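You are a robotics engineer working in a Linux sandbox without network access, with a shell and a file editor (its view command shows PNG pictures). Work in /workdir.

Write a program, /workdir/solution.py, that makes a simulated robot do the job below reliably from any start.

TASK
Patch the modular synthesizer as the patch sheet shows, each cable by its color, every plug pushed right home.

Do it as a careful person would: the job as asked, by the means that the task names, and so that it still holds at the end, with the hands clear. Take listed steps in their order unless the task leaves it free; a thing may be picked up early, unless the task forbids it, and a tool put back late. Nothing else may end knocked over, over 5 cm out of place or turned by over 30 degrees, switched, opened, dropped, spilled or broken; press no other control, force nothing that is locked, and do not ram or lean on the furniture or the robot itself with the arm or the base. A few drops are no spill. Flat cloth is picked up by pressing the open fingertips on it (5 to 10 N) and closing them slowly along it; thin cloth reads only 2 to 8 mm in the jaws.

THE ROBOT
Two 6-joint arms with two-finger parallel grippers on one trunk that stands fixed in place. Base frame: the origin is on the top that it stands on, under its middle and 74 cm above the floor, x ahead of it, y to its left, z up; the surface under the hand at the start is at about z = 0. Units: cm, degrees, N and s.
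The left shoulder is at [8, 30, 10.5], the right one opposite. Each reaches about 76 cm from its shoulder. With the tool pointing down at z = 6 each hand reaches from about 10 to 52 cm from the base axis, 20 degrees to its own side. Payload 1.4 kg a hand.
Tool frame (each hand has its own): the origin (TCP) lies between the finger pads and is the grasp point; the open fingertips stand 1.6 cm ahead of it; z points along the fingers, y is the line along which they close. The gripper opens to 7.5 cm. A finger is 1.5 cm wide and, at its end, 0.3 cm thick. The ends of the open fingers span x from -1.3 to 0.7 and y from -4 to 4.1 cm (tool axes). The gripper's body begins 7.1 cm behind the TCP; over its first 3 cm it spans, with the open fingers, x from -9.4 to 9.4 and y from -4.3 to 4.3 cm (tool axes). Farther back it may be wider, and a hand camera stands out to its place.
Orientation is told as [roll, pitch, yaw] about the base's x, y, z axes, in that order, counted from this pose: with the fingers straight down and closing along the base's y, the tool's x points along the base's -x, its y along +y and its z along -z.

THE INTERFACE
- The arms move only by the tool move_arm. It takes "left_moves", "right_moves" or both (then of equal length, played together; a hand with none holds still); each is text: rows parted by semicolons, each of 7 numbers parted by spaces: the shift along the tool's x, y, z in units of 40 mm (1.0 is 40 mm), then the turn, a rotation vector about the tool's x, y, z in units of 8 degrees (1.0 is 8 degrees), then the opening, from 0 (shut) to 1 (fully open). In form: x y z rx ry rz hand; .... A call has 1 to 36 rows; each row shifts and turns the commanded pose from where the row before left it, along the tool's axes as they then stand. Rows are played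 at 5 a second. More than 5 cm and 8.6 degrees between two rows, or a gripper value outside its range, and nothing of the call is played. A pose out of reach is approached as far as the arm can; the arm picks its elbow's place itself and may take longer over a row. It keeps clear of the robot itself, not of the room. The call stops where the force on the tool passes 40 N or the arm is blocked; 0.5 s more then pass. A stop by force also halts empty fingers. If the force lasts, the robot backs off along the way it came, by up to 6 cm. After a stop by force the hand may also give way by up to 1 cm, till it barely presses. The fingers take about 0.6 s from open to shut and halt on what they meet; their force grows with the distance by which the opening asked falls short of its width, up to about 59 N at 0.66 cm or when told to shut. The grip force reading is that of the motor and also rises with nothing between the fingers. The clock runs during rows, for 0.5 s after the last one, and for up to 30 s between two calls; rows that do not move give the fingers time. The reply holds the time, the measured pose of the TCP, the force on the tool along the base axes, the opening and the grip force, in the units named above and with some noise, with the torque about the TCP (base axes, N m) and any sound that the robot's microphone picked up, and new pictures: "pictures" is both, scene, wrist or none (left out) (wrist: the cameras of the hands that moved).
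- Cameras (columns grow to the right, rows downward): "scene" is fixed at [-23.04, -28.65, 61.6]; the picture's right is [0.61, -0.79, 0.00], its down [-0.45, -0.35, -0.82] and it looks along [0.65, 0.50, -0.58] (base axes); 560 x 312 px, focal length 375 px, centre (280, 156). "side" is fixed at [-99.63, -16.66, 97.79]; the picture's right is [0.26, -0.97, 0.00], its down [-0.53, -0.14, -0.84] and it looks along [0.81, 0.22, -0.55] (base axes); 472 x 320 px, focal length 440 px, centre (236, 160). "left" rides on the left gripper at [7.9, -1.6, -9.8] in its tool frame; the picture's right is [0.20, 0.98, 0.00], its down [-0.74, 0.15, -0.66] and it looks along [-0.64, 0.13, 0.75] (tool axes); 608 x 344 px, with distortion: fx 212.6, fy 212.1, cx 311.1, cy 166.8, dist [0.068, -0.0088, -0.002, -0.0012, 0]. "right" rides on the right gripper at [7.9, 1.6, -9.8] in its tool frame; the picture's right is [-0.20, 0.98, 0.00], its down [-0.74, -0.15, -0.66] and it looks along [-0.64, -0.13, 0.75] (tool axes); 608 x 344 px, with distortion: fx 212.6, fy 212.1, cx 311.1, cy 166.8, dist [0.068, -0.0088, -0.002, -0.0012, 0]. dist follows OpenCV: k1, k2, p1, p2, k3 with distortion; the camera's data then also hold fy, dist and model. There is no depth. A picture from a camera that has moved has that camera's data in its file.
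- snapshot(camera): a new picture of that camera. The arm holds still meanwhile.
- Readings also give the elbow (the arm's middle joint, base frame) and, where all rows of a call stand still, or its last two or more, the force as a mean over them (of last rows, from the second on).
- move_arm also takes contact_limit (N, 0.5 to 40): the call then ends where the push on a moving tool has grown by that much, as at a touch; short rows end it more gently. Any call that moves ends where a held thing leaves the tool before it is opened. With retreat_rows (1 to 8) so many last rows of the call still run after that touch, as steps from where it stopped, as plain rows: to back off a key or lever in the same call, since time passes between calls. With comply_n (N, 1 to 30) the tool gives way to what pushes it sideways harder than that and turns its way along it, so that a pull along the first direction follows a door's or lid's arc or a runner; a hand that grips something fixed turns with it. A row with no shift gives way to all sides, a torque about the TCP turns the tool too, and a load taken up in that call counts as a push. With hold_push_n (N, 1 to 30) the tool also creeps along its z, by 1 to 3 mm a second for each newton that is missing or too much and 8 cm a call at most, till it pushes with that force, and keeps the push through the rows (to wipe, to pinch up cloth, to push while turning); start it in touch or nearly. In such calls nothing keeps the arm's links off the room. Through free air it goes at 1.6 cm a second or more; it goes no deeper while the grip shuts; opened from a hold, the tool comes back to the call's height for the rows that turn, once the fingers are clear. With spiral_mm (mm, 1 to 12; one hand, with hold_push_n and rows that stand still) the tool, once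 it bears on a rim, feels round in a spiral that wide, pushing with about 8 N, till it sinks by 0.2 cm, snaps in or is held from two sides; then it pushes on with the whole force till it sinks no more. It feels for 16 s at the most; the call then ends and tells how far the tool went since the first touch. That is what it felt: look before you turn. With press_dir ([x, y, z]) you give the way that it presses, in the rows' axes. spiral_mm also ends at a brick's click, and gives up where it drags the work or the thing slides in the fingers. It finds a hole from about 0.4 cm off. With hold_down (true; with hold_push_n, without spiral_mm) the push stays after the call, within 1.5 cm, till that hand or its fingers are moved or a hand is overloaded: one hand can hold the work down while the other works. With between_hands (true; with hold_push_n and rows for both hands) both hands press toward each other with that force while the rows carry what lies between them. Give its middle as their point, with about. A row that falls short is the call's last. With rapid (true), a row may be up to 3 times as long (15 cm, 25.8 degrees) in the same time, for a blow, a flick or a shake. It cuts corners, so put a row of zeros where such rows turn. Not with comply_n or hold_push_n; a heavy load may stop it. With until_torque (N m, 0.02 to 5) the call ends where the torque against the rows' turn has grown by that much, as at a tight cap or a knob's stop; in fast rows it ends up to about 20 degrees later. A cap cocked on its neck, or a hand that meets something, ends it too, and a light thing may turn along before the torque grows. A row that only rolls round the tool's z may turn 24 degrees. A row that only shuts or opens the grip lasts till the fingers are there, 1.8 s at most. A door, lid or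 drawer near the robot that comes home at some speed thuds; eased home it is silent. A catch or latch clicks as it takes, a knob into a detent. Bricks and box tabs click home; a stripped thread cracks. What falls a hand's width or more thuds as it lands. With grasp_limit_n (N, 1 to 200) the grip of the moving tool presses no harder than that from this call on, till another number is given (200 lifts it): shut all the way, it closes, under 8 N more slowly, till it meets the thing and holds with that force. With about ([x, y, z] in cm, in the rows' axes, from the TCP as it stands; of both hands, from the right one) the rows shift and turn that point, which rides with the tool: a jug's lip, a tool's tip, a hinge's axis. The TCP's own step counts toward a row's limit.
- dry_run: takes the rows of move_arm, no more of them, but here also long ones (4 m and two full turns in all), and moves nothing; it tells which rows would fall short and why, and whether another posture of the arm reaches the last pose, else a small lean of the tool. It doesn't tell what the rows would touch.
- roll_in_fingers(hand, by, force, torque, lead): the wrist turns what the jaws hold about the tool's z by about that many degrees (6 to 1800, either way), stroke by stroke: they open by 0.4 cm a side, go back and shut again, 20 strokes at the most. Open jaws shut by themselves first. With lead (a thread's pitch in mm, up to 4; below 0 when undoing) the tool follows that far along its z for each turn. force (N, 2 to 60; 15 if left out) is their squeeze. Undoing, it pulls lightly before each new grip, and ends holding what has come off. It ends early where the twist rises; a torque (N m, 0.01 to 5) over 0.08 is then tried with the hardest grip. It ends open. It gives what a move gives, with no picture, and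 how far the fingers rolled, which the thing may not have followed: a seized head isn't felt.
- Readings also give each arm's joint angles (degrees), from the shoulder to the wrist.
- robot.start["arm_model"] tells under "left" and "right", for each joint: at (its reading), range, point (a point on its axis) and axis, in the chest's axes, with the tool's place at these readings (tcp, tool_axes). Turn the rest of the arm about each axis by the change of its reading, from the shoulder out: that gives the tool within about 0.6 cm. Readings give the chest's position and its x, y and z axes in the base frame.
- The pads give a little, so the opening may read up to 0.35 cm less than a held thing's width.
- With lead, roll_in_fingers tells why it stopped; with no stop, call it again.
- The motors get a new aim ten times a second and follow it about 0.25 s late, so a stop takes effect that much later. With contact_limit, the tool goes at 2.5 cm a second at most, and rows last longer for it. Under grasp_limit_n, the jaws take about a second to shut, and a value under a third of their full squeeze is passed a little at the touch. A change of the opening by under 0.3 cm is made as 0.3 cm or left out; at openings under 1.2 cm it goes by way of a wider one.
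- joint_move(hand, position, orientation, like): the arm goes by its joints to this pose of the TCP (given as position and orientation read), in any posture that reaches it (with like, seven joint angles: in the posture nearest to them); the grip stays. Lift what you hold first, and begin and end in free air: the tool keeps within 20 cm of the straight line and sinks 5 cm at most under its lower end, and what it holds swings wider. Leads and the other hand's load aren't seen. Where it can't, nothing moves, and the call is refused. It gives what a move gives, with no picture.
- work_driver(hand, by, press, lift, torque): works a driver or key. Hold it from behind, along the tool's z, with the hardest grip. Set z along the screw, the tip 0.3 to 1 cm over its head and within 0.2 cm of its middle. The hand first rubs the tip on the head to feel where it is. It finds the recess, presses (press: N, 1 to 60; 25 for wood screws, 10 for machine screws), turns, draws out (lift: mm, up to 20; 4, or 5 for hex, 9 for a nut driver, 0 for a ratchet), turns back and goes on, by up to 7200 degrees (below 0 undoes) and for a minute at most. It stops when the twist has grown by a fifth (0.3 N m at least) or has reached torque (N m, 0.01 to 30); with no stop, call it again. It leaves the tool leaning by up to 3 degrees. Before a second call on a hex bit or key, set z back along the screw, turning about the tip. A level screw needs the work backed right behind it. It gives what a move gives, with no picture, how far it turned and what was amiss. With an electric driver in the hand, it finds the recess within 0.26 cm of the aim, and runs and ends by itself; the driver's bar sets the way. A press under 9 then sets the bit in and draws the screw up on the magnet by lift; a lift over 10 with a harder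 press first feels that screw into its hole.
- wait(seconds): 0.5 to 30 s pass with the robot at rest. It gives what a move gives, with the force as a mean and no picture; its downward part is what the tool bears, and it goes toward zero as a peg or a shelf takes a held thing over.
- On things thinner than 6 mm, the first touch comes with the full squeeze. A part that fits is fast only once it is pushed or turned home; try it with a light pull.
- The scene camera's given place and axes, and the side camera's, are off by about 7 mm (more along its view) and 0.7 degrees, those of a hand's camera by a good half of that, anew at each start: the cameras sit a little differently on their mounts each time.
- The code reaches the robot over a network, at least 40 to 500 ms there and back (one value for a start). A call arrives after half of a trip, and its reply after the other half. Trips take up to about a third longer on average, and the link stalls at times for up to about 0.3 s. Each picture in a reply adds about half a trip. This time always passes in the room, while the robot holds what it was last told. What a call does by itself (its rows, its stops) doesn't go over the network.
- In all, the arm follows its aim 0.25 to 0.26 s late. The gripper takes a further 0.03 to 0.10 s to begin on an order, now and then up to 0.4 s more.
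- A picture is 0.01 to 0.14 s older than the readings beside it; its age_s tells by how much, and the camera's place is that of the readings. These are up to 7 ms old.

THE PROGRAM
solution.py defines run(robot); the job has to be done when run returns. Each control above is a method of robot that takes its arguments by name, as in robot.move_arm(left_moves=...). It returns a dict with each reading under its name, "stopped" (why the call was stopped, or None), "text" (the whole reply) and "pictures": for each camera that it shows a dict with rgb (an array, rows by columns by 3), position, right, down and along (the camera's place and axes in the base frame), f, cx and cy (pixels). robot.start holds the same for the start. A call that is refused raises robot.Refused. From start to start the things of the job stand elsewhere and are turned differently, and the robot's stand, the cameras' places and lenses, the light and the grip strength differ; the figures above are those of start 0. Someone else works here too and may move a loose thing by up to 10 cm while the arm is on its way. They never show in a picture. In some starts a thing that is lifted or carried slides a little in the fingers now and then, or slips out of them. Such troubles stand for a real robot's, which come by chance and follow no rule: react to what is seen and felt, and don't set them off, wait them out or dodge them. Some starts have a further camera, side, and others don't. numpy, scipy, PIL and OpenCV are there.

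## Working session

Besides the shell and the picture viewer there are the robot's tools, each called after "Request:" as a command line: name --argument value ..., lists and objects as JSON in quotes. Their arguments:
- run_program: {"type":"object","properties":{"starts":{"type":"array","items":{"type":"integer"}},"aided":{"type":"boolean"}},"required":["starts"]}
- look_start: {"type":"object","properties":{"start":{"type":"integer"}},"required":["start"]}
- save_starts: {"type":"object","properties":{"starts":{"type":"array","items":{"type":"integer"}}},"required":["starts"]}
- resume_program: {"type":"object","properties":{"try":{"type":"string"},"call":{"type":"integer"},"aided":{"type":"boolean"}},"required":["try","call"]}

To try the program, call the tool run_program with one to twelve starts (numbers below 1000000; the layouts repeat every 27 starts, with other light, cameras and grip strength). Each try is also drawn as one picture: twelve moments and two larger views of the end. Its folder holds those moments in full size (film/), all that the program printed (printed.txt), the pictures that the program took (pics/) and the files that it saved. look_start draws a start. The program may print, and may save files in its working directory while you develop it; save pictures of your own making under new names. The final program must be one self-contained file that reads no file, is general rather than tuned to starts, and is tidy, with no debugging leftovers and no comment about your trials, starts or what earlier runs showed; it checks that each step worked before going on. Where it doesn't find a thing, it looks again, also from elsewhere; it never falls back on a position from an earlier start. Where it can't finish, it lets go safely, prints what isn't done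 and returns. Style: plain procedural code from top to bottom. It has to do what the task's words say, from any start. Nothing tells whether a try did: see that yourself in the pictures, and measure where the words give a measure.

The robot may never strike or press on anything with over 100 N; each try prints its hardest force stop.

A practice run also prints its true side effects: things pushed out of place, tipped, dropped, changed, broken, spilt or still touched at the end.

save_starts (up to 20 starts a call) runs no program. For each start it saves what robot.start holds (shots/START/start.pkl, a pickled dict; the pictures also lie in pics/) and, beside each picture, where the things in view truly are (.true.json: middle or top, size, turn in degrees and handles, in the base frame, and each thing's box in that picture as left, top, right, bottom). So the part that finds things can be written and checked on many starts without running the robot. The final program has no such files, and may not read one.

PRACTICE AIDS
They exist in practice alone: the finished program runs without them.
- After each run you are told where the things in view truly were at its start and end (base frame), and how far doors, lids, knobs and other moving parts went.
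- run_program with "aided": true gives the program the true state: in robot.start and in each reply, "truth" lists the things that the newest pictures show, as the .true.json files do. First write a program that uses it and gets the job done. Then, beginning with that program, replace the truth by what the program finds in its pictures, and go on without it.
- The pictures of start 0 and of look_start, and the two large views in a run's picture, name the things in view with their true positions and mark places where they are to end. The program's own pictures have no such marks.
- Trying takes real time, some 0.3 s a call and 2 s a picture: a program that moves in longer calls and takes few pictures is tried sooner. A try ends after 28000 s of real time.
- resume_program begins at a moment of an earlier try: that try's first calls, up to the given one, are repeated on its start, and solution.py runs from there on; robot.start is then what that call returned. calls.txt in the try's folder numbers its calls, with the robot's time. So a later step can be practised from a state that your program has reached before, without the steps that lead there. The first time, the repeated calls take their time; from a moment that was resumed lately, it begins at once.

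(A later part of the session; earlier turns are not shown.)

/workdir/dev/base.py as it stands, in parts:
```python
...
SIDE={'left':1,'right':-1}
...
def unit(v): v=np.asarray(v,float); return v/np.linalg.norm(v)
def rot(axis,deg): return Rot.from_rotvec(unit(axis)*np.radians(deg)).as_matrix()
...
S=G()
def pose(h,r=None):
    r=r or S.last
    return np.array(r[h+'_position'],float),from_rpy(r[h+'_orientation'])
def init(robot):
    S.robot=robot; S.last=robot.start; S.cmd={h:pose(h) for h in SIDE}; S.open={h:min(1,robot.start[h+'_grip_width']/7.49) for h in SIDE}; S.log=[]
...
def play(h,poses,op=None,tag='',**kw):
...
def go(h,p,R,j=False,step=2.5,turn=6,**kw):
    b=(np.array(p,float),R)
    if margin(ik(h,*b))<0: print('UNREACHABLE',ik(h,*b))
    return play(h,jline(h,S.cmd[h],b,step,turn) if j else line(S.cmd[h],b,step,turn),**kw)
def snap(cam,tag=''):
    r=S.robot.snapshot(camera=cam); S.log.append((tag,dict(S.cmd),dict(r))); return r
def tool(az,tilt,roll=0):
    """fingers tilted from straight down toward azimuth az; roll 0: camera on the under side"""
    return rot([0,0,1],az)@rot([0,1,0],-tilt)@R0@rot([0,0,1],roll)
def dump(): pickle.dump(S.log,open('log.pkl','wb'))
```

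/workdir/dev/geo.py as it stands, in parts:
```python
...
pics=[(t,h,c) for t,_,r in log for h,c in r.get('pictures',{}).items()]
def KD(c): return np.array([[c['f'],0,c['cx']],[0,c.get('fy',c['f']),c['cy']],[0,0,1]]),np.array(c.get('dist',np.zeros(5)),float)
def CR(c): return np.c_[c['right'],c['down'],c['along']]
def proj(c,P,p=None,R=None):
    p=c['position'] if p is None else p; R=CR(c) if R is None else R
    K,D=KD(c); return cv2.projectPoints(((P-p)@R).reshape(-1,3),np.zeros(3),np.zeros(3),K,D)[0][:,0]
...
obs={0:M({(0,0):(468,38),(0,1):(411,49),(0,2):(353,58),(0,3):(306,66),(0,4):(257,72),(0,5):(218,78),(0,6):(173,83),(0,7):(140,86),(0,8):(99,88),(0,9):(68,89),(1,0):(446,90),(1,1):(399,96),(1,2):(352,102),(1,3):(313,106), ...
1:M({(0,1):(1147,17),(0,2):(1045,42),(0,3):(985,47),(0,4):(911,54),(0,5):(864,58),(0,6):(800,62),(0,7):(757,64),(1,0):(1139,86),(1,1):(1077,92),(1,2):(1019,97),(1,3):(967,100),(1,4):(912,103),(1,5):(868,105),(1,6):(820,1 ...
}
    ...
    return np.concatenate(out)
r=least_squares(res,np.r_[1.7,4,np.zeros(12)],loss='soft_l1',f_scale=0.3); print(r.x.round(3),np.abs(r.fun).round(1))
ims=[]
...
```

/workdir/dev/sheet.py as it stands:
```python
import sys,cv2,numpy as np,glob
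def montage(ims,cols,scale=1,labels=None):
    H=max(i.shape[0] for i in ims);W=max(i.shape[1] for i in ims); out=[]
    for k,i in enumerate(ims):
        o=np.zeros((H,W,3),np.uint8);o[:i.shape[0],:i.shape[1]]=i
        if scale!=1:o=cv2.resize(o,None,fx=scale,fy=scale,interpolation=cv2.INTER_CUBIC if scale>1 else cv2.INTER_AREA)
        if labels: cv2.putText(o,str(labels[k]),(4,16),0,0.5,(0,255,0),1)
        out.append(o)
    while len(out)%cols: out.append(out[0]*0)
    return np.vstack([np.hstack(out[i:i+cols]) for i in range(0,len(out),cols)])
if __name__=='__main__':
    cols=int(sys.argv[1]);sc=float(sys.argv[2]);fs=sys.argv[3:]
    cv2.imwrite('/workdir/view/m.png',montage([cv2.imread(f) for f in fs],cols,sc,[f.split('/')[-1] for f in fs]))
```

View /workdir/view/m.png

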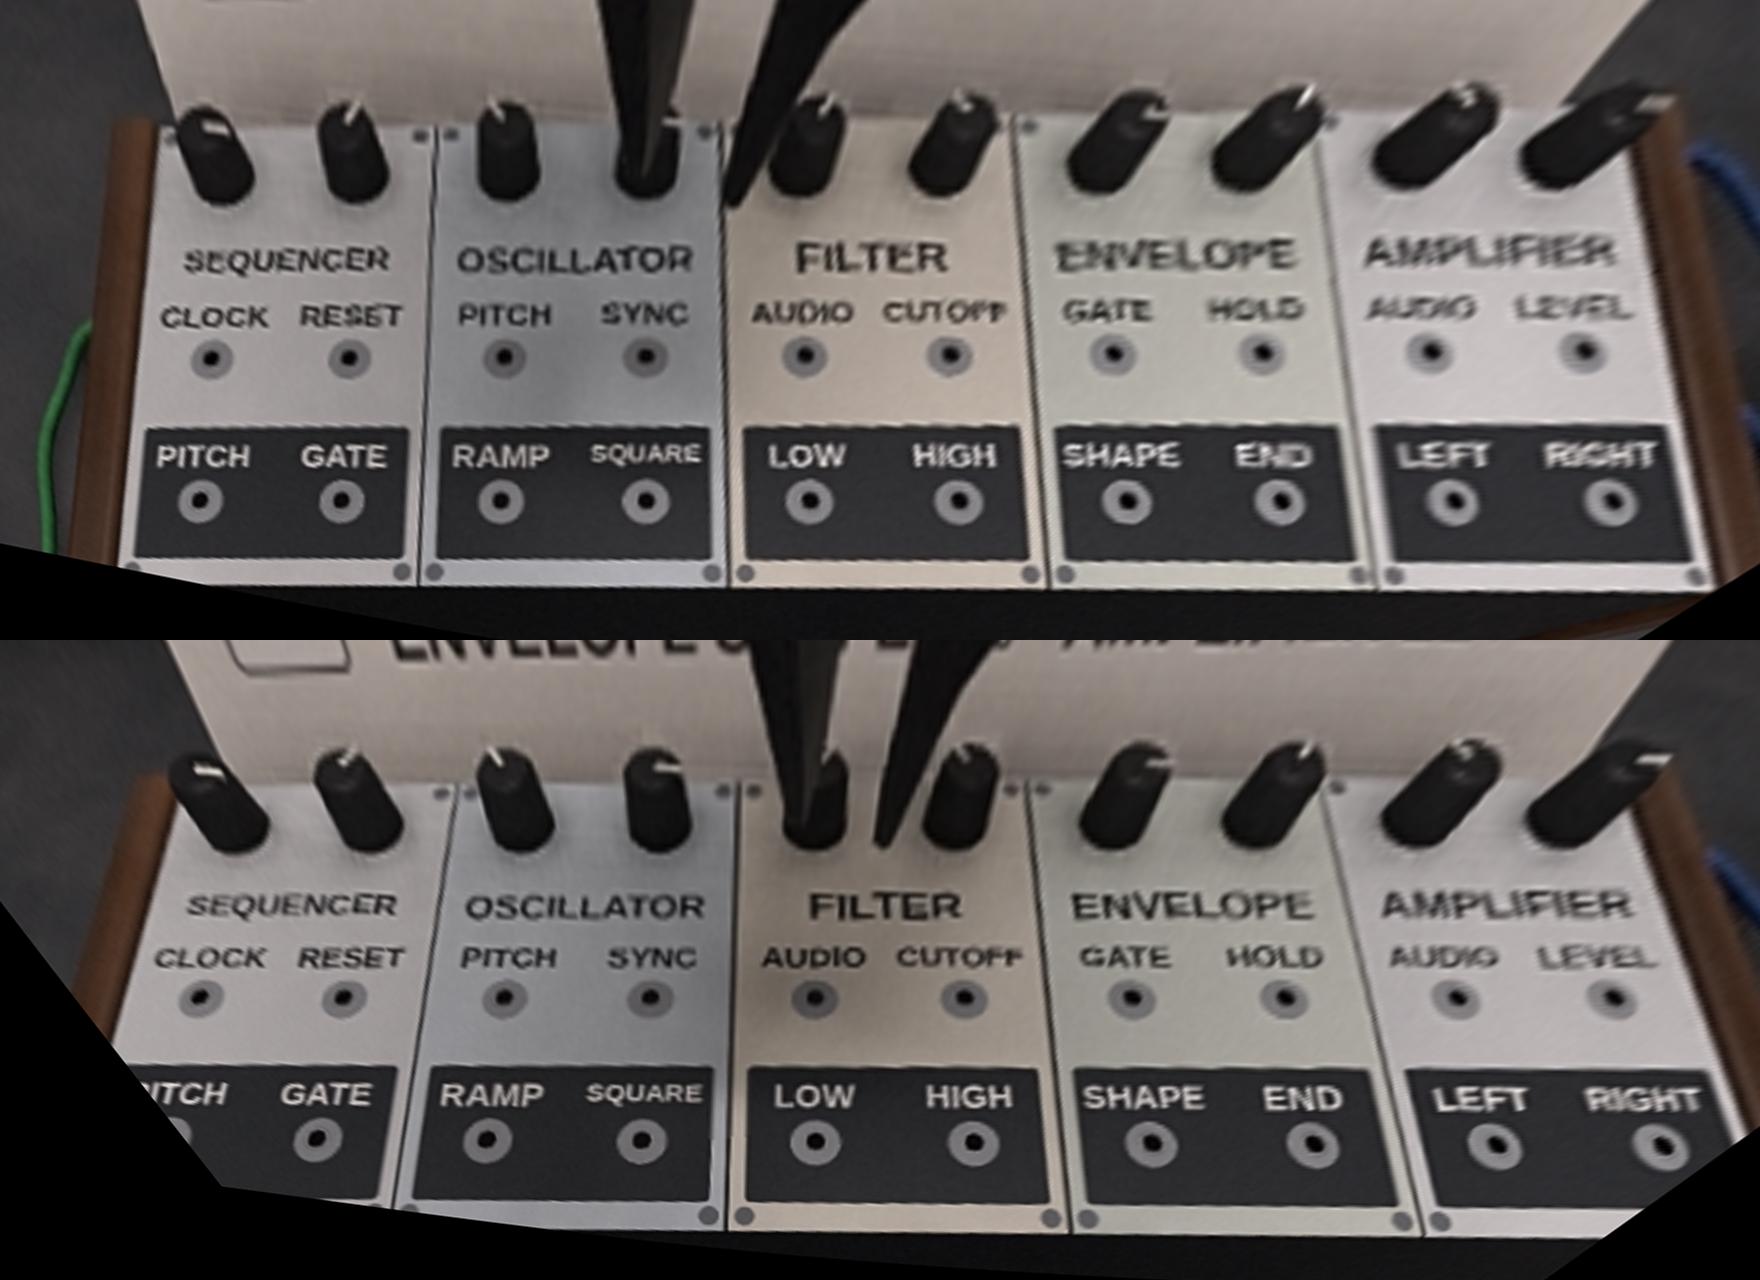

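```bash
cd /workdir/dev; sed -i "s/r=least_squares(res,np.r_\[1.7,4,np.zeros(12)\],loss='soft_l1',f_scale=0.3)/r=least_squares(res,np.r_[1.7,4,np.zeros(12)],method='lm')/" geo.py; python3 geo.py; python3 - <<'E'
exec(open('geo.py').read().split('def res')[0])
for i in obs:
    c=pics[i][2];K,D=KD(c); print(K,D)
    print({k:v.round(1).tolist() for k,v in obs[i].items()})
E
```

```text
[ 1.706  3.479  2.043  1.91   0.081  0.044  0.246 -0.033  2.518  0.781
  1.801  0.079  0.307 -0.017] [ 1.9  1.4  0.3  0.7  2.5  0.9  0.6  0.2  0.6  0.   3.   0.6  3.   0.7
  3.6  1.9  0.2  1.3  0.1  2.4  2.8  0.1  3.   0.4  1.2  0.4  0.   0.9
  2.6  1.1  0.6  1.5  4.4  1.5 10.   0.   5.   0.4  3.3  3.6  2.1  2.1
  6.7  0.9  1.2  0.7  3.6  0.5  1.9  0.4  5.2  0.2  3.   0.3  5.6  0.2
  3.   0.2  5.4  0.2]
[ 2.49660153 14.07520083 -1.90195895]
[ 4.5075344  17.59134065 -0.97263251]
[[212.6   0.  311.1]
 [  0.  212.1 166.8]
 [  0.    0.    1. ]] [ 0.068  -0.0088 -0.002  -0.0012  0.    ]
{(0, 0): [473.0, 39.6], (0, 1): [414.5, 49.8], (0, 2): [356.4, 59.2], (0, 3): [308.9, 66.2], (0, 4): [259.6, 72.9], (0, 5): [217.7, 78.0], (0, 6): [172.7, 82.9], (0, 7): [144.4, 87.6], (0, 8): [99.0, 88.4], (0, 9): [66.7, 90.3], (1, 0): [450.4, 90.4], (1, 1): [403.3, 96.4], (1, 2): [355.7, 102.3], (1, 3): [316.0, 106.9], (1, 4): [274.7, 111.3], (1, 5): [239.0, 114.8]}
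[[212.6   0.  311.1]
 [  0.  212.1 166.8]
 [  0.    0.    1. ]] [ 0.068  -0.0088 -0.002  -0.0012  0.    ]
{(0, 2): [446.3, 44.0], (0, 3): [393.0, 51.2], (0, 4): [311.1, 56.2], (0, 5): [268.1, 63.4], (0, 6): [205.4, 64.7], (0, 7): [160.7, 63.4], (1, 0): [546.4, 88.7], (1, 1): [483.9, 93.1], (1, 2): [420.8, 97.8], (1, 3): [369.4, 101.1], (1, 4): [316.1, 104.0], (1, 5): [270.4, 106.0], (1, 6): [221.4, 107.9], (1, 7): [177.6, 109.0]}
```

```bash
cd /workdir/dev; cat > geo2.py <<'E'
exec(open('geo.py').read().split('r=least_squares')[0])
x0=np.array([1.767,3.586,1.846,1.868,-0.033,*np.radians([2.68233711,13.3074704,-2.07824361]),2.189,1.62,1.866,*np.radians([2.95831529,16.35534482,-2.3890867])])
pk={0:{0:list(zip([200,341,501,646,809,959,1127,1281,1453,1612],[500,500,501,501,501,501,501,501,501,501])),1:list(zip([211,349,504,645,805,950,1113,1263,1432,1585],[358,357,357,356,355,355,354,353,352,351]))},
1:{0:list(zip([None,317,486,641,815,974,1152,1313,1495,1661],[0,499,500,501,502,502,503,504,504,505])),1:list(zip([200,343,504,650,815,964,1132,1285,1457,1614],[357,357,357,357,358,358,358,358,358,358]))}}
for n in pk:
    c=pics[n][2]; d=x0[2+6*n:8+6*n]; obs[n]={}
    for row in pk[n]:
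        for col,(x,y) in enumerate(pk[n][row]):
            if x: obs[n][row,col]=proj(c,O+(x*.025-22)*U+(8-y*.025)*V,c['position']+d[:3],Rot.from_rotvec(d[3:]).as_matrix()@CR(c))[0]
exec('r=least_squares'+open('geo.py').read().split('r=least_squares')[1])
E
python3 geo2.py
```

```text
[ 1.805  3.895 -0.055  1.231 -1.017  0.074  0.116 -0.015  0.112  1.345
 -0.672  0.069  0.087 -0.018] [0.  0.1 0.1 0.1 0.1 0.2 0.1 0.1 0.1 0.1 0.1 0.  0.  0.  0.1 0.1 0.2 0.1
 0.  0.2 0.  0.1 0.1 0.2 0.  0.1 0.1 0.  0.  0.  0.  0.1 0.1 0.1 0.  0.1
 0.2 0.  0.1 0.  0.2 0.1 0.5 0.2 0.3 0.2 0.1 0.2 0.2 0.1 0.2 0.1 0.  0.
 0.4 0.3 0.3 0.3 0.4 0.2 0.2 0.2 0.2 0.2 0.  0.2 0.2 0.1 0.1 0.1 0.1 0.1
 0.1 0.1 0.2 0.1 0.3 0.1]
[ 4.25716747  6.66658684 -0.86244665]
[ 3.93667843  4.97040859 -1.05838627]
```

View /workdir/view/m.png

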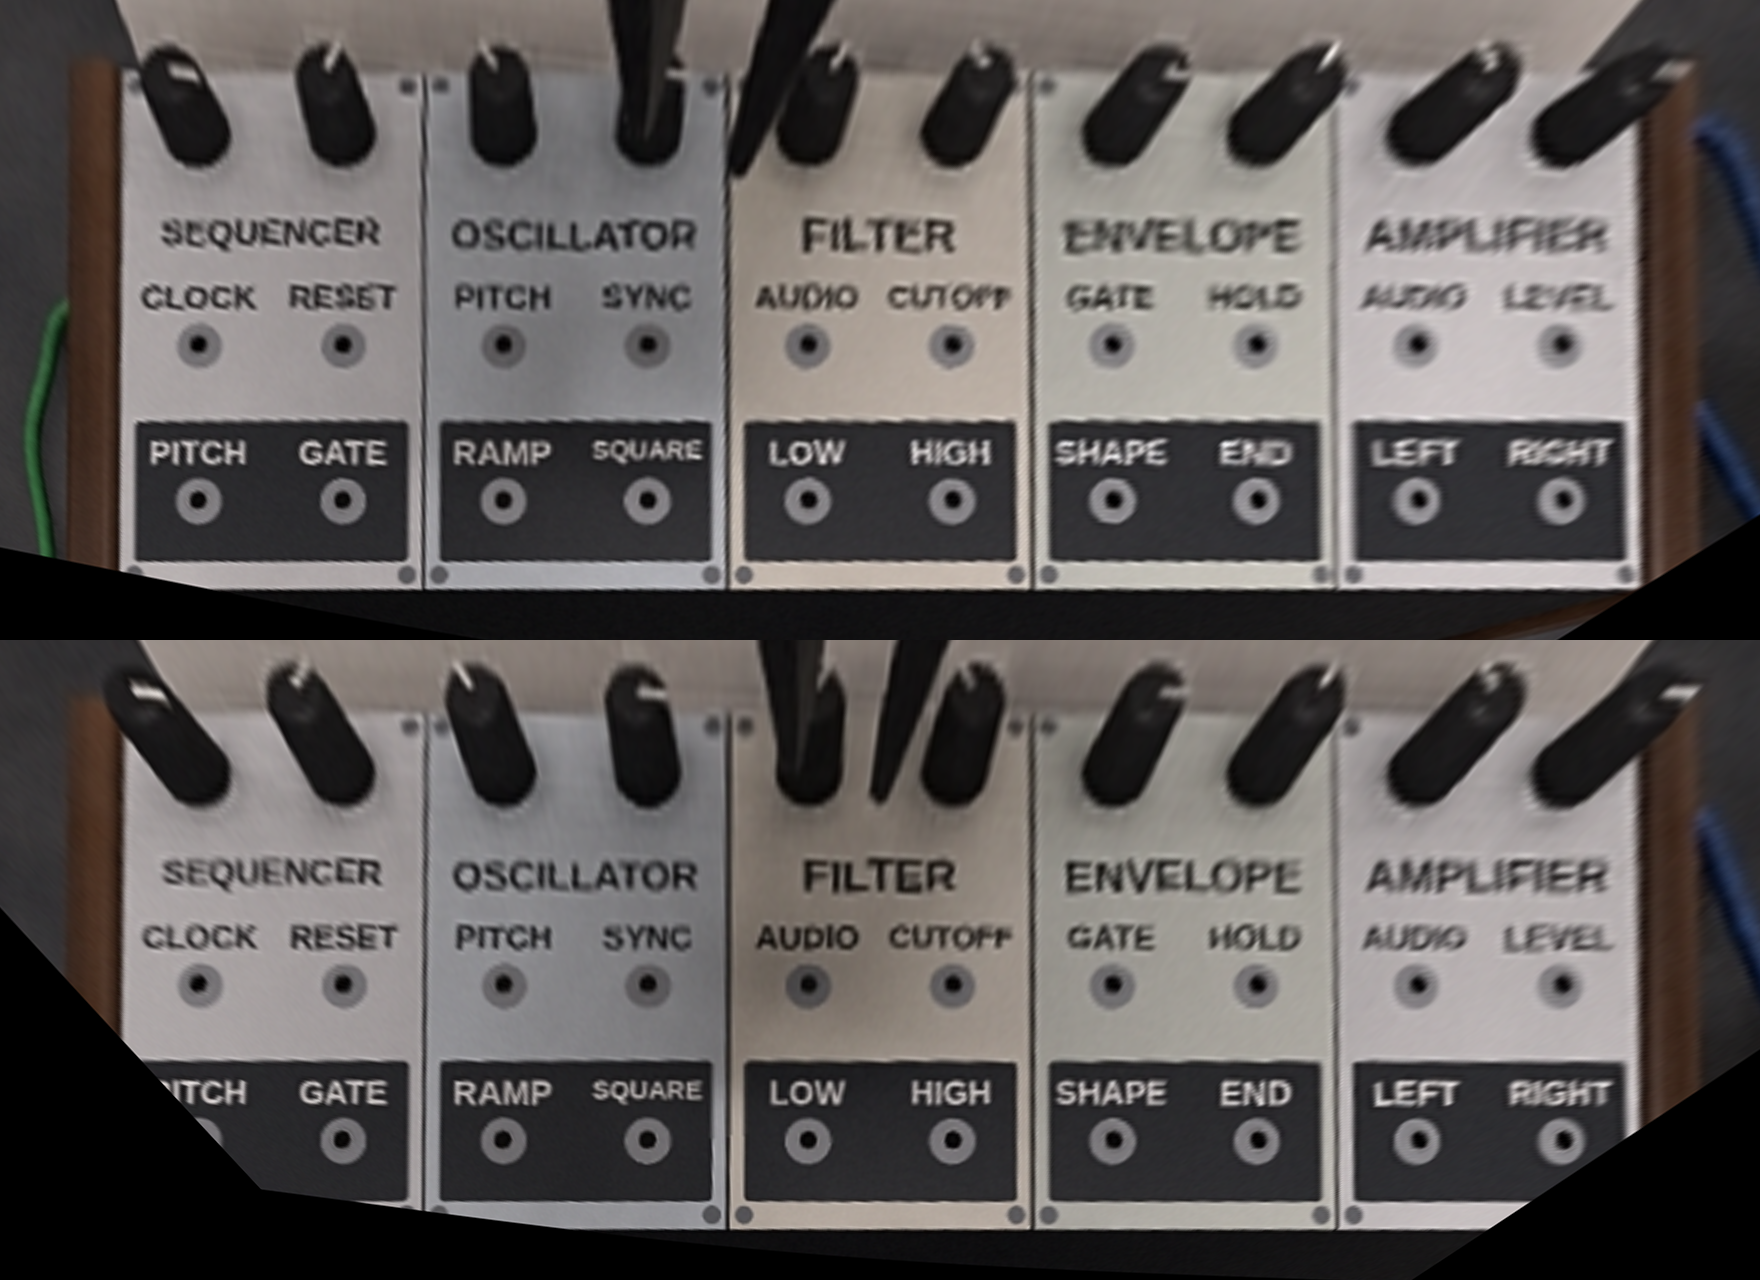

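```bash
cd /workdir
cat >> dev/base.py <<'E'
def things(r,name): return [t for t in r.get('truth',[]) if name in t['name']]
def look_pose(h,cam,target,px=(311,80),spin=0):
    sg=SIDE[h]; C=np.c_[[0.2*sg,0.98,0],[-0.74,0.15*sg,-0.66],[-0.64,0.13*sg,0.75]]
    d=unit(C@[(px[0]-311)/212,(px[1]-167)/212,1]); w=unit(np.array(target,float)-cam)
    R=rot(w,spin)@Rot.align_vectors([w,[0,0,-1]],[d,[1,0,0]],weights=[1e3,1])[0].as_matrix()
    return np.array(cam)-R@[7.9,-1.6*sg,-9.8],R
E
cat > dev/e3.py <<'E'
def run(robot):
    init(robot)
    L,Rt='left','right'
    J=np.array([45.6,-4.65,4.8])
    go(L,[40,22,20],tool(-40,20),j=True)
    go(L,*look_pose(L,[44,17,20],J+[0,0,3]),j=True,tag='obs')
    p,R=S.cmd[Rt]
    go(Rt,p+[-0.3,0,-2],R,pictures='wrist',tag='down')
    go(Rt,p+[-0.3,0,-5],R,step=0.3,contact_limit=4,pictures='wrist',tag='touch')
    S.cmd[Rt]=pose(Rt); p,R=S.cmd[Rt]
    r=play(Rt,[S.cmd[Rt]]*3,op=0,pictures='wrist',tag='shut'); print(things(r,'white plug'))
    r=go(Rt,p+[0,0,8],R,pictures='wrist',tag='lift'); print(things(r,'white plug'))
    R=tool(10,62)
    r=go(Rt,J+[0,0,9]-R@[0,0,0.9],R,j=True,pictures='both',tag='over'); print(things(r,'white plug'))
    snap(L)
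    for i in range(4):
        t=max(things(r,'white plug'),key=lambda t:t['centre'][2]); e=J+[0,0,3.2]-t['centre']
        r=go(Rt,S.cmd[Rt][0]+e*0.9,R,pictures='wrist',tag='servo'); print(max(things(r,'white plug'),key=lambda t:t['centre'][2]))
    snap(L)
    dump()
E
cat dev/base.py dev/e3.py > solution.py
```

```text
(no output)
```

Request:
resume_program --try "004_start5" --call 22 --aided true

```text
start 5: the program ran to its end; ended at 66 s after 13 calls; force stops 0; side effects: md white b is still touched; picture: runs/005_start5/film.png
truly, at the start (base frame, cm): yellow patch cable middle [31.2, 25.2, 0.3]; yellow plug middle [20.1, 22.3, 0.6], turned -58.0 degrees; yellow plug middle [22.1, 19.1, 0.6], turned -58.0 degrees; red patch cable middle [36.6, 43.5, 0.3]; red plug middle [25.3, 43.8, 0.6], turned -82.0 degrees; red plug middle [25.8, 40.0, 0.6], turned -82.0 degrees; green patch cable middle [46.0, 23.5, 0.3]; green plug middle [33.6, 24.9, 0.6], turned -95.0 degrees; green plug middle [33.3, 21.1, 0.6], turned -95.0 degrees; blue patch cable middle [52.5, -29.5, 0.3]; blue plug middle [41.4, -32.0, 0.6], turned -67.0 degrees; blue plug middle [42.9, -35.5, 0.6], turned -67.0 degrees; white patch cable middle [36.1, -17.3, 0.3]; white plug middle [25.7, -12.7, 0.6], turned -80.0 degrees; white plug middle [26.4, -16.4, 0.6], turned -80.0 degrees; modular synthesizer middle [49.9, 1.1, 3.2], turned -91.0 degrees
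truly, at the end (base frame, cm): yellow patch cable middle [31.2, 25.2, 0.3]; yellow plug middle [20.1, 22.3, 0.6], turned -58.0 degrees; yellow plug middle [22.1, 19.1, 0.6], turned -58.0 degrees; red patch cable middle [36.6, 43.5, 0.3]; red plug middle [25.3, 43.8, 0.6], turned -82.0 degrees; red plug middle [25.8, 40.0, 0.6], turned -82.0 degrees; green patch cable middle [46.0, 23.5, 0.3]; green plug middle [33.3, 21.1, 0.6], turned -95.0 degrees; blue patch cable middle [52.5, -29.5, 0.3]; blue plug middle [41.4, -32.0, 0.6], turned -67.0 degrees; blue plug middle [42.9, -35.5, 0.6], turned -67.0 degrees; white patch cable middle [47.9, -10.4, 11.1]; white plug middle [41.0, -11.2, 1.8], turned -59.0 degrees; white plug middle [45.7, -4.6, 8.2], turned -81.0 degrees; modular synthesizer middle [49.9, 1.1, 3.2], turned -91.0 degrees; patch sheet middle [66.4, 0.0, 13.3], turned -90.0 degrees
 51.9 err [-0.05  0.03  2.61] [-0.2  0.8 -0.5] p [ 26.27 -16.6    2.42] F [0.0, -0.5, 0.6] w 3.38 0.0 stopped in row 8 (right hand): the force on the tool changed by as much as was asked; the commanded pose now lies on the row's line, as far along as the tool got 2.0s
shut right t 53.6 err [-0.01  0.    0.01] [-0.   0.1 -0.2] p [ 26.26 -16.6    2.43] F [0.1, 1.2, -0.3] w 1.05 58.8  2.1s
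[{'name': 'white plug', 'centre': [25.7, -12.7, 0.6], 'size': [1.2, 1.2, 5.1], 'yaw': -80.0, 'tilt': 90, 'foot_top_z': [0.0, 1.2]}, {'name': 'white plug', 'centre': [26.4, -16.3, 0.6], 'size': [1.2, 1.2, 5.1], 'yaw': -77.0, 'tilt': 90, 'foot_top_z': [0.0, 1.2]}]
UNREACHABLE [26.5065766  26.30371439 87.36603286 92.76649587 -6.6472305  13.49522274]
lift right t 55.2 err [ 0.08  0.   -3.78] [-0.4  0.7 -0.2] p [ 26.35 -16.6    6.64] F [0.3, -0.3, -2.1] w 1.05 59.3  2.8s
[{'name': 'white plug', 'centre': [25.7, -12.7, 0.6], 'size': [1.2, 1.2, 5.1], 'yaw': -78.0, 'tilt': 90, 'foot_top_z': [-0.1, 1.3]}, {'name': 'white plug', 'centre': [26.4, -16.2, 4.8], 'size': [1.2, 1.2, 5.1], 'yaw': -77.0, 'tilt': 91, 'foot_top_z': [4.1, 5.4]}]
over right t 59.3 err [ 0.   -0.57 -4.13] [-1.9  3.7 -0.3] p [44.82 -5.36 10.09] F [2.9, 2.0, -0.5] w 1.05 59.2  8.7s
[{'name': 'white plug', 'centre': [41.0, -11.3, 1.9], 'size': [1.2, 1.2, 5.1], 'yaw': -59.0, 'tilt': 45, 'foot_top_z': [-0.5, 4.2]}, {'name': 'white plug', 'centre': [45.4, -4.8, 10.9], 'size': [1.2, 1.2, 5.1], 'yaw': -80.0, 'tilt': 7, 'foot_top_z': [8.3, 13.6]}]
servo right t 61.3 err [ 0.15 -0.52 -1.84] [-0.1  1.1 -0.6] p [45.15 -5.17  9.77] F [0.9, -0.3, 2.4] w 1.05 59.3  2.7s
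{'name': 'white plug', 'centre': [45.7, -4.7, 10.8], 'size': [1.2, 1.2, 5.1], 'yaw': -81.0, 'tilt': 4, 'foot_top_z': [8.2, 13.3]}
servo right t 62.6 err [ 0.14 -0.58 -2.14] [-0.4  1.5 -0.6] p [45.05 -5.19  6.95] F [0.4, -0.9, 2.7] w 1.05 58.6  3.0s
{'name': 'white plug', 'centre': [45.6, -4.8, 7.9], 'size': [1.2, 1.2, 5.1], 'yaw': -81.0, 'tilt': 4, 'foot_top_z': [5.3, 10.5]}
servo right t 63.8 err [ 0.25 -0.51 -1.98] [ 0.1  0.8 -0.6] p [45.16 -4.98  7.2 ] F [0.4, -0.9, 1.7] w 1.05 59.0  2.5s
{'name': 'white plug', 'centre': [45.7, -4.6, 8.2], 'size': [1.2, 1.2, 5.1], 'yaw': -81.0, 'tilt': 3, 'foot_top_z': [5.6, 10.8]}
servo right t 65.0 err [ 0.33 -0.46 -1.82] [ 0.1  0.8 -0.6] p [45.15 -4.98  7.18] F [0.3, -0.7, 2.0] w 1.05 58.7  1.9s
{'name': 'white plug', 'centre': [45.7, -4.6, 8.2], 'size': [1.2, 1.2, 5.1], 'yaw': -81.0, 'tilt': 3, 'foot_top_z': [5.6, 10.8]}
```

```bash
cd /workdir; ls runs/005_start5/pics/*.png | tr '\n' ' ' | sed 's#runs/005_start5/pics/##g'; python3 dev/sheet.py 3 1 $(ls runs/005_start5/pics/*.png | tail -12); head -c 600 runs/005_start5/printed.txt
```

```text
030_right.png 034_right.png 035_right.png 036_right.png 038_right.png 039_right.png 039_scene.png 040_left.png 041_right.png 042_right.png 043_right.png 044_right.png 046_left.png  left t 45.8 err [ 0.19  0.23 -0.73] [ 1.1  2.5 -2.8] p [40.19 22.23 19.27] F [4.3, -1.4, 2.8] w 1.23 0.0  1.4s
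obs left t 48.4 err [-0.07  0.52  0.01] [0.4 0.5 1.2] p [45.79  5.12 18.06] F [-5.9, 1.0, -4.0] w 1.23 0.1  1.6s
down right t 49.4 err [-0.12 -0.03  1.11] [-0.3  1.3 -0.5] p [ 26.2  -16.66   3.92] F [-0.2, -0.1, 0.7] w 3.38 0.1  1.1s
touch right t 51.9 err [-0.05  0.03  2.61] [-0.2  0.8 -0.5] p [ 26.27 -16.6    2.42] F [0.0, -0.5, 0.6] w 3.38 0.0 stopped in row 8 (right hand): the force on the tool changed by as much as was asked; the commanded pose now lies on the row's line, as far
```

View /workdir/view/m.png

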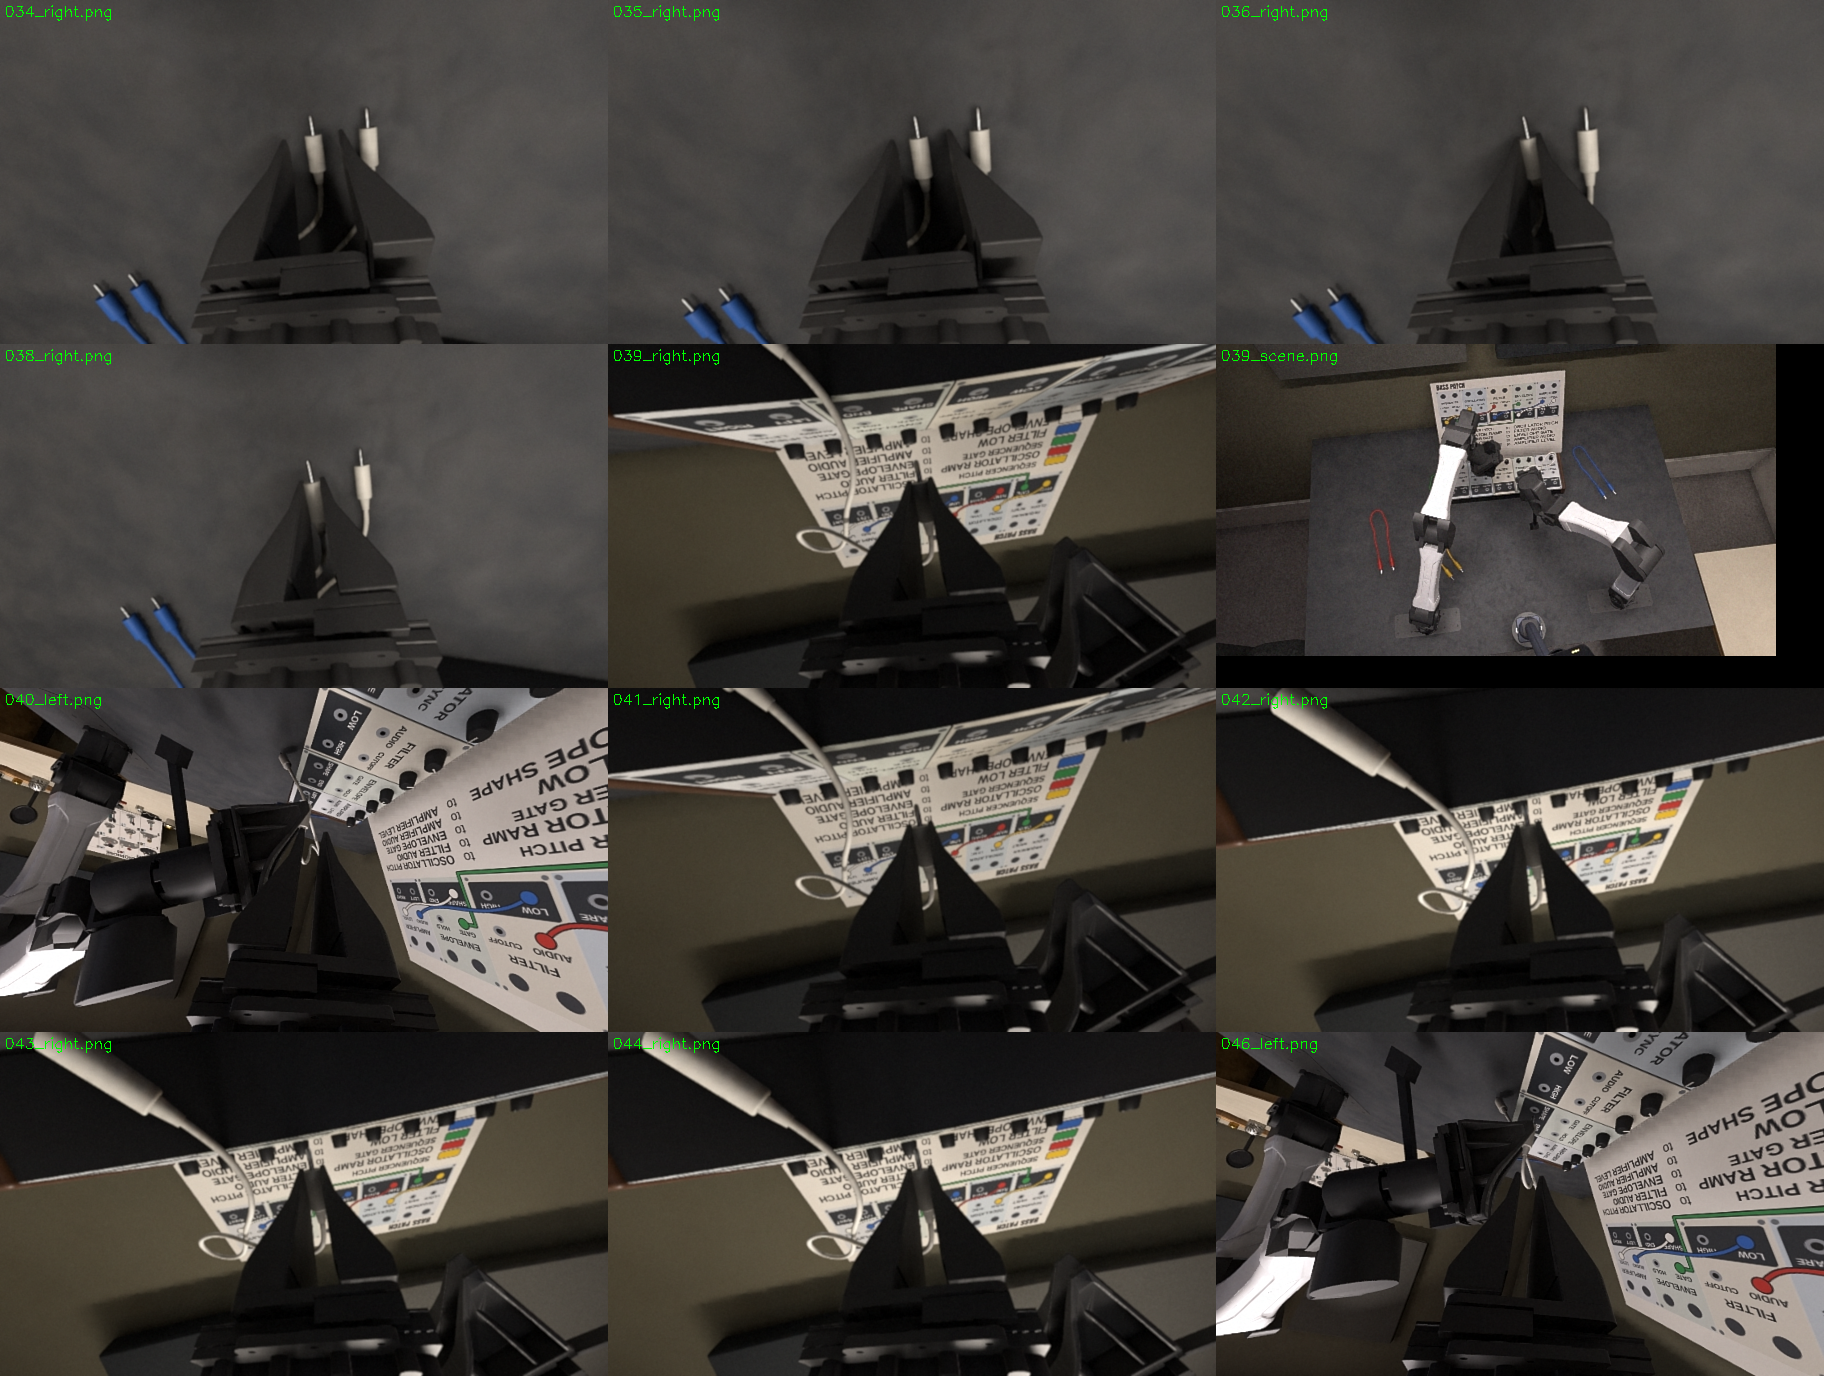

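```bash
cd /workdir; cat > dev/e4.py <<'E'
def held(r): return max(things(r,'white plug'),key=lambda t:t['centre'][2])
def brief(r): return [(t['centre'],t['yaw'],t['tilt']) for t in things(r,'white plug')], [l for l in r['text'].split('\n') if not l.startswith(('left','right','chest','clock'))]
def run(robot):
    init(robot)
    L,Rt='left','right'
    J=np.array([45.6,-4.65,4.8])
    go(L,[40,22,20],tool(-40,20),j=True)
    go(L,*look_pose(L,[41,18,20],J+[0,0,3],px=(311,90)),j=True,tag='obs',op=1)
    p,R=S.cmd[Rt]
    go(Rt,p+[0.9,0.1,-2],R,pictures='wrist',tag='down')
    go(Rt,p+[0.9,0.1,-5],R,step=0.3,contact_limit=4,tag='touch')
    S.cmd[Rt]=pose(Rt); p,R=S.cmd[Rt]
    r=play(Rt,[S.cmd[Rt]]*3,op=0,pictures='wrist',tag='shut'); print(brief(r))
    r=go(Rt,p+[0,0,8],tool(10,-12),tag='lift')
    R=tool(10,59)
    r=go(Rt,J+[0,0,7]-R@[0,0,0.9],R,j=True,pictures='wrist',tag='over'); print(brief(r))
    for i in range(4):
        e=J+[0,0,3.2]-held(r)['centre']
        r=go(Rt,S.cmd[Rt][0]+e*0.9,R,pictures='wrist',tag='servo'); print(brief(r))
    snap(L)
    r=play(Rt,[S.cmd[Rt]]*10,hold_push_n=25,spiral_mm=5,press_dir=list(R.T@[0,0,-1]),pictures='wrist',tag='spiral'); print(brief(r))
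    snap(L)
    S.cmd[Rt]=pose(Rt); p,R=S.cmd[Rt]
    r=play(Rt,[S.cmd[Rt]]*3,op=0.35,pictures='wrist',tag='open'); print(brief(r))
    r=go(Rt,p-R[:,2]*8,R,tag='back')
    r=go(Rt,[30,-10,18],tool(20,10),tag='back',j=True,pictures='both'); print(brief(r))
    snap(L); snap('side')
    dump()
E
cat dev/base.py dev/e4.py > solution.py
```

```text
(no output)
```

Request:
resume_program --try "004_start5" --call 22 --aided true

```text
start 5: the program ran to its end; ended at 86 s after 19 calls; force stops 0; side effects: none; picture: runs/006_start5/film.png
truly, at the start (base frame, cm): yellow patch cable middle [31.2, 25.2, 0.3]; yellow plug middle [20.1, 22.3, 0.6], turned -58.0 degrees; yellow plug middle [22.1, 19.1, 0.6], turned -58.0 degrees; red patch cable middle [36.6, 43.5, 0.3]; red plug middle [25.3, 43.8, 0.6], turned -82.0 degrees; red plug middle [25.8, 40.0, 0.6], turned -82.0 degrees; green patch cable middle [46.0, 23.5, 0.3]; green plug middle [33.6, 24.9, 0.6], turned -95.0 degrees; green plug middle [33.3, 21.1, 0.6], turned -95.0 degrees; blue patch cable middle [52.5, -29.5, 0.3]; blue plug middle [41.4, -32.0, 0.6], turned -67.0 degrees; blue plug middle [42.9, -35.5, 0.6], turned -67.0 degrees; white patch cable middle [36.1, -17.3, 0.3]; white plug middle [25.7, -12.7, 0.6], turned -80.0 degrees; white plug middle [26.4, -16.4, 0.6], turned -80.0 degrees; modular synthesizer middle [49.9, 1.1, 3.2], turned -91.0 degrees
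truly, at the end (base frame, cm): yellow patch cable middle [31.2, 25.2, 0.3]; yellow plug middle [20.1, 22.3, 0.6], turned -58.0 degrees; yellow plug middle [22.1, 19.1, 0.6], turned -58.0 degrees; red patch cable middle [36.6, 43.5, 0.3]; red plug middle [25.3, 43.8, 0.6], turned -82.0 degrees; red plug middle [25.8, 40.0, 0.6], turned -82.0 degrees; green patch cable middle [46.0, 23.5, 0.3]; green plug middle [33.6, 24.9, 0.6], turned -95.0 degrees; green plug middle [33.3, 21.1, 0.6], turned -95.0 degrees; blue patch cable middle [52.5, -29.5, 0.3]; blue plug middle [41.4, -32.0, 0.6], turned -67.0 degrees; blue plug middle [42.9, -35.5, 0.6], turned -67.0 degrees; white patch cable middle [48.7, -10.0, 9.7]; white plug middle [40.9, -9.8, 1.9], turned -51.0 degrees; white plug middle [45.6, -4.7, 6.9], turned -82.0 degrees; modular synthesizer middle [49.9, 1.1, 3.2], turned -91.0 degrees
  0.85 -0.17] [1.  2.6 1.1] p [43.33  6.79 17.7 ] F [-3.5, 0.6, -2.0] w 7.47 0.1  1.4s
down right t 49.2 err [-0.93 -0.14  0.77] [-0.9  2.5 -0.8] p [ 26.59 -16.67   3.58] F [-3.2, -1.0, -0.2] w 3.38 0.1  1.1s
touch right t 51.7 err [-0.2   0.21  2.61] [-0.2  1.  -0.7] p [ 27.32 -16.32   2.42] F [-0.3, -0.6, 0.5] w 3.38 0.2 stopped in row 8 (right hand): the force on the tool changed by as much as was asked; the commanded pose now lies on the row's line, as far along as the tool got 1.7s
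shut right t 53.4 err [0.   0.   0.01] [-0.  -0.  -0.1] p [ 27.32 -16.32   2.43] F [-1.2, -0.4, 0.4] w 1.05 59.0  2.2s
([([25.7, -12.7, 0.6], -80.0, 90), ([26.3, -16.2, 0.6], -77.0, 90)], [])
lift right t 55.1 err [ 0.22  0.02 -1.03] [ 0.8  2.1 -0.9] p [ 27.54 -16.3    9.39] F [0.6, -0.5, -0.5] w 1.05 58.8  2.8s
over right t 58.6 err [ 0.04 -0.68 -1.77] [-1.5  4.  -0.6] p [44.88 -5.46 10.49] F [3.6, 2.0, 0.8] w 1.05 59.3  7.9s
([([41.1, -9.9, 2.0], -52.0, 41), ([45.3, -5.0, 10.1], -82.0, 10)], [])
servo right t 59.7 err [ 0.19 -0.74  0.06] [-0.2  2.  -0.9] p [45.3  -5.21 10.43] F [0.9, 0.7, 1.6] w 1.05 58.6  3.1s
([([41.1, -9.9, 2.0], -58.0, 41), ([45.8, -4.8, 10.2], -82.0, 7)], [])
servo right t 60.9 err [ 0.17 -0.73  0.34] [-0.1  1.7 -0.8] p [45.1  -5.06  8.73] F [0.4, -1.1, 1.9] w 1.05 59.0  2.5s
([([41.1, -9.9, 2.0], -58.0, 41), ([45.6, -4.6, 8.5], -82.0, 7)], [])
servo right t 62.1 err [ 0.34 -0.53  0.85] [ 0.6  0.8 -0.8] p [45.27 -4.91  8.79] F [0.0, 0.3, 1.6] w 1.05 59.5  2.6s
([([41.1, -9.9, 2.0], -57.0, 41), ([45.8, -4.5, 8.6], -82.0, 6)], [])
servo right t 63.2 err [ 0.41 -0.46  0.73] [ 0.4  1.  -0.9] p [45.16 -4.97  8.13] F [1.5, 0.4, 2.3] w 1.05 58.9  2.4s
([([41.1, -9.9, 2.0], -56.0, 41), ([45.6, -4.6, 7.9], -82.0, 6)], [])
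spiral right t 77.6 err [ 0.5  -0.43 -1.02] [  7.9 -15.3  -5.4] p [45.25 -4.94  6.38] F [1.2, -1.1, 13.4] w 1.05 59.2  27.0s
([([40.9, -9.8, 1.9], -51.0, 42), ([45.6, -4.8, 6.9], -82.0, 6)], ['the right tool went since the first touch: [-0.11, -0.23, -0.67]'])
open right t 79.9 err [ 0.01  0.   -0.01] [0.  0.  0.1] p [45.26 -4.94  6.37] F [2.2, -2.5, 13.3] w 2.65 0.2  2.8s
([([40.9, -9.8, 1.9], -51.0, 43), ([45.6, -4.7, 6.9], -82.0, 4)], [])
back right t 81.7 err [-1.32 -0.1  -3.77] [-6.   8.3  4.1] p [36.25 -5.98  4.64] F [4.4, 2.3, 1.2] w 2.65 0.0  1.7s
back right t 85.1 err [ 2.43  1.93 -8.29] [-6.9 -3.3  3.8] p [32.43 -8.07  9.71] F [-3.7, -1.8, -1.1] w 2.65 0.1  2.7s
([([40.9, -9.8, 1.9], -51.0, 43), ([45.6, -4.7, 6.9], -82.0, 4)], [])
```

```bash
cd /workdir; python3 dev/sheet.py 3 1 $(ls runs/006_start5/pics/*.png | tail -9)
```

```text
(no output)
```

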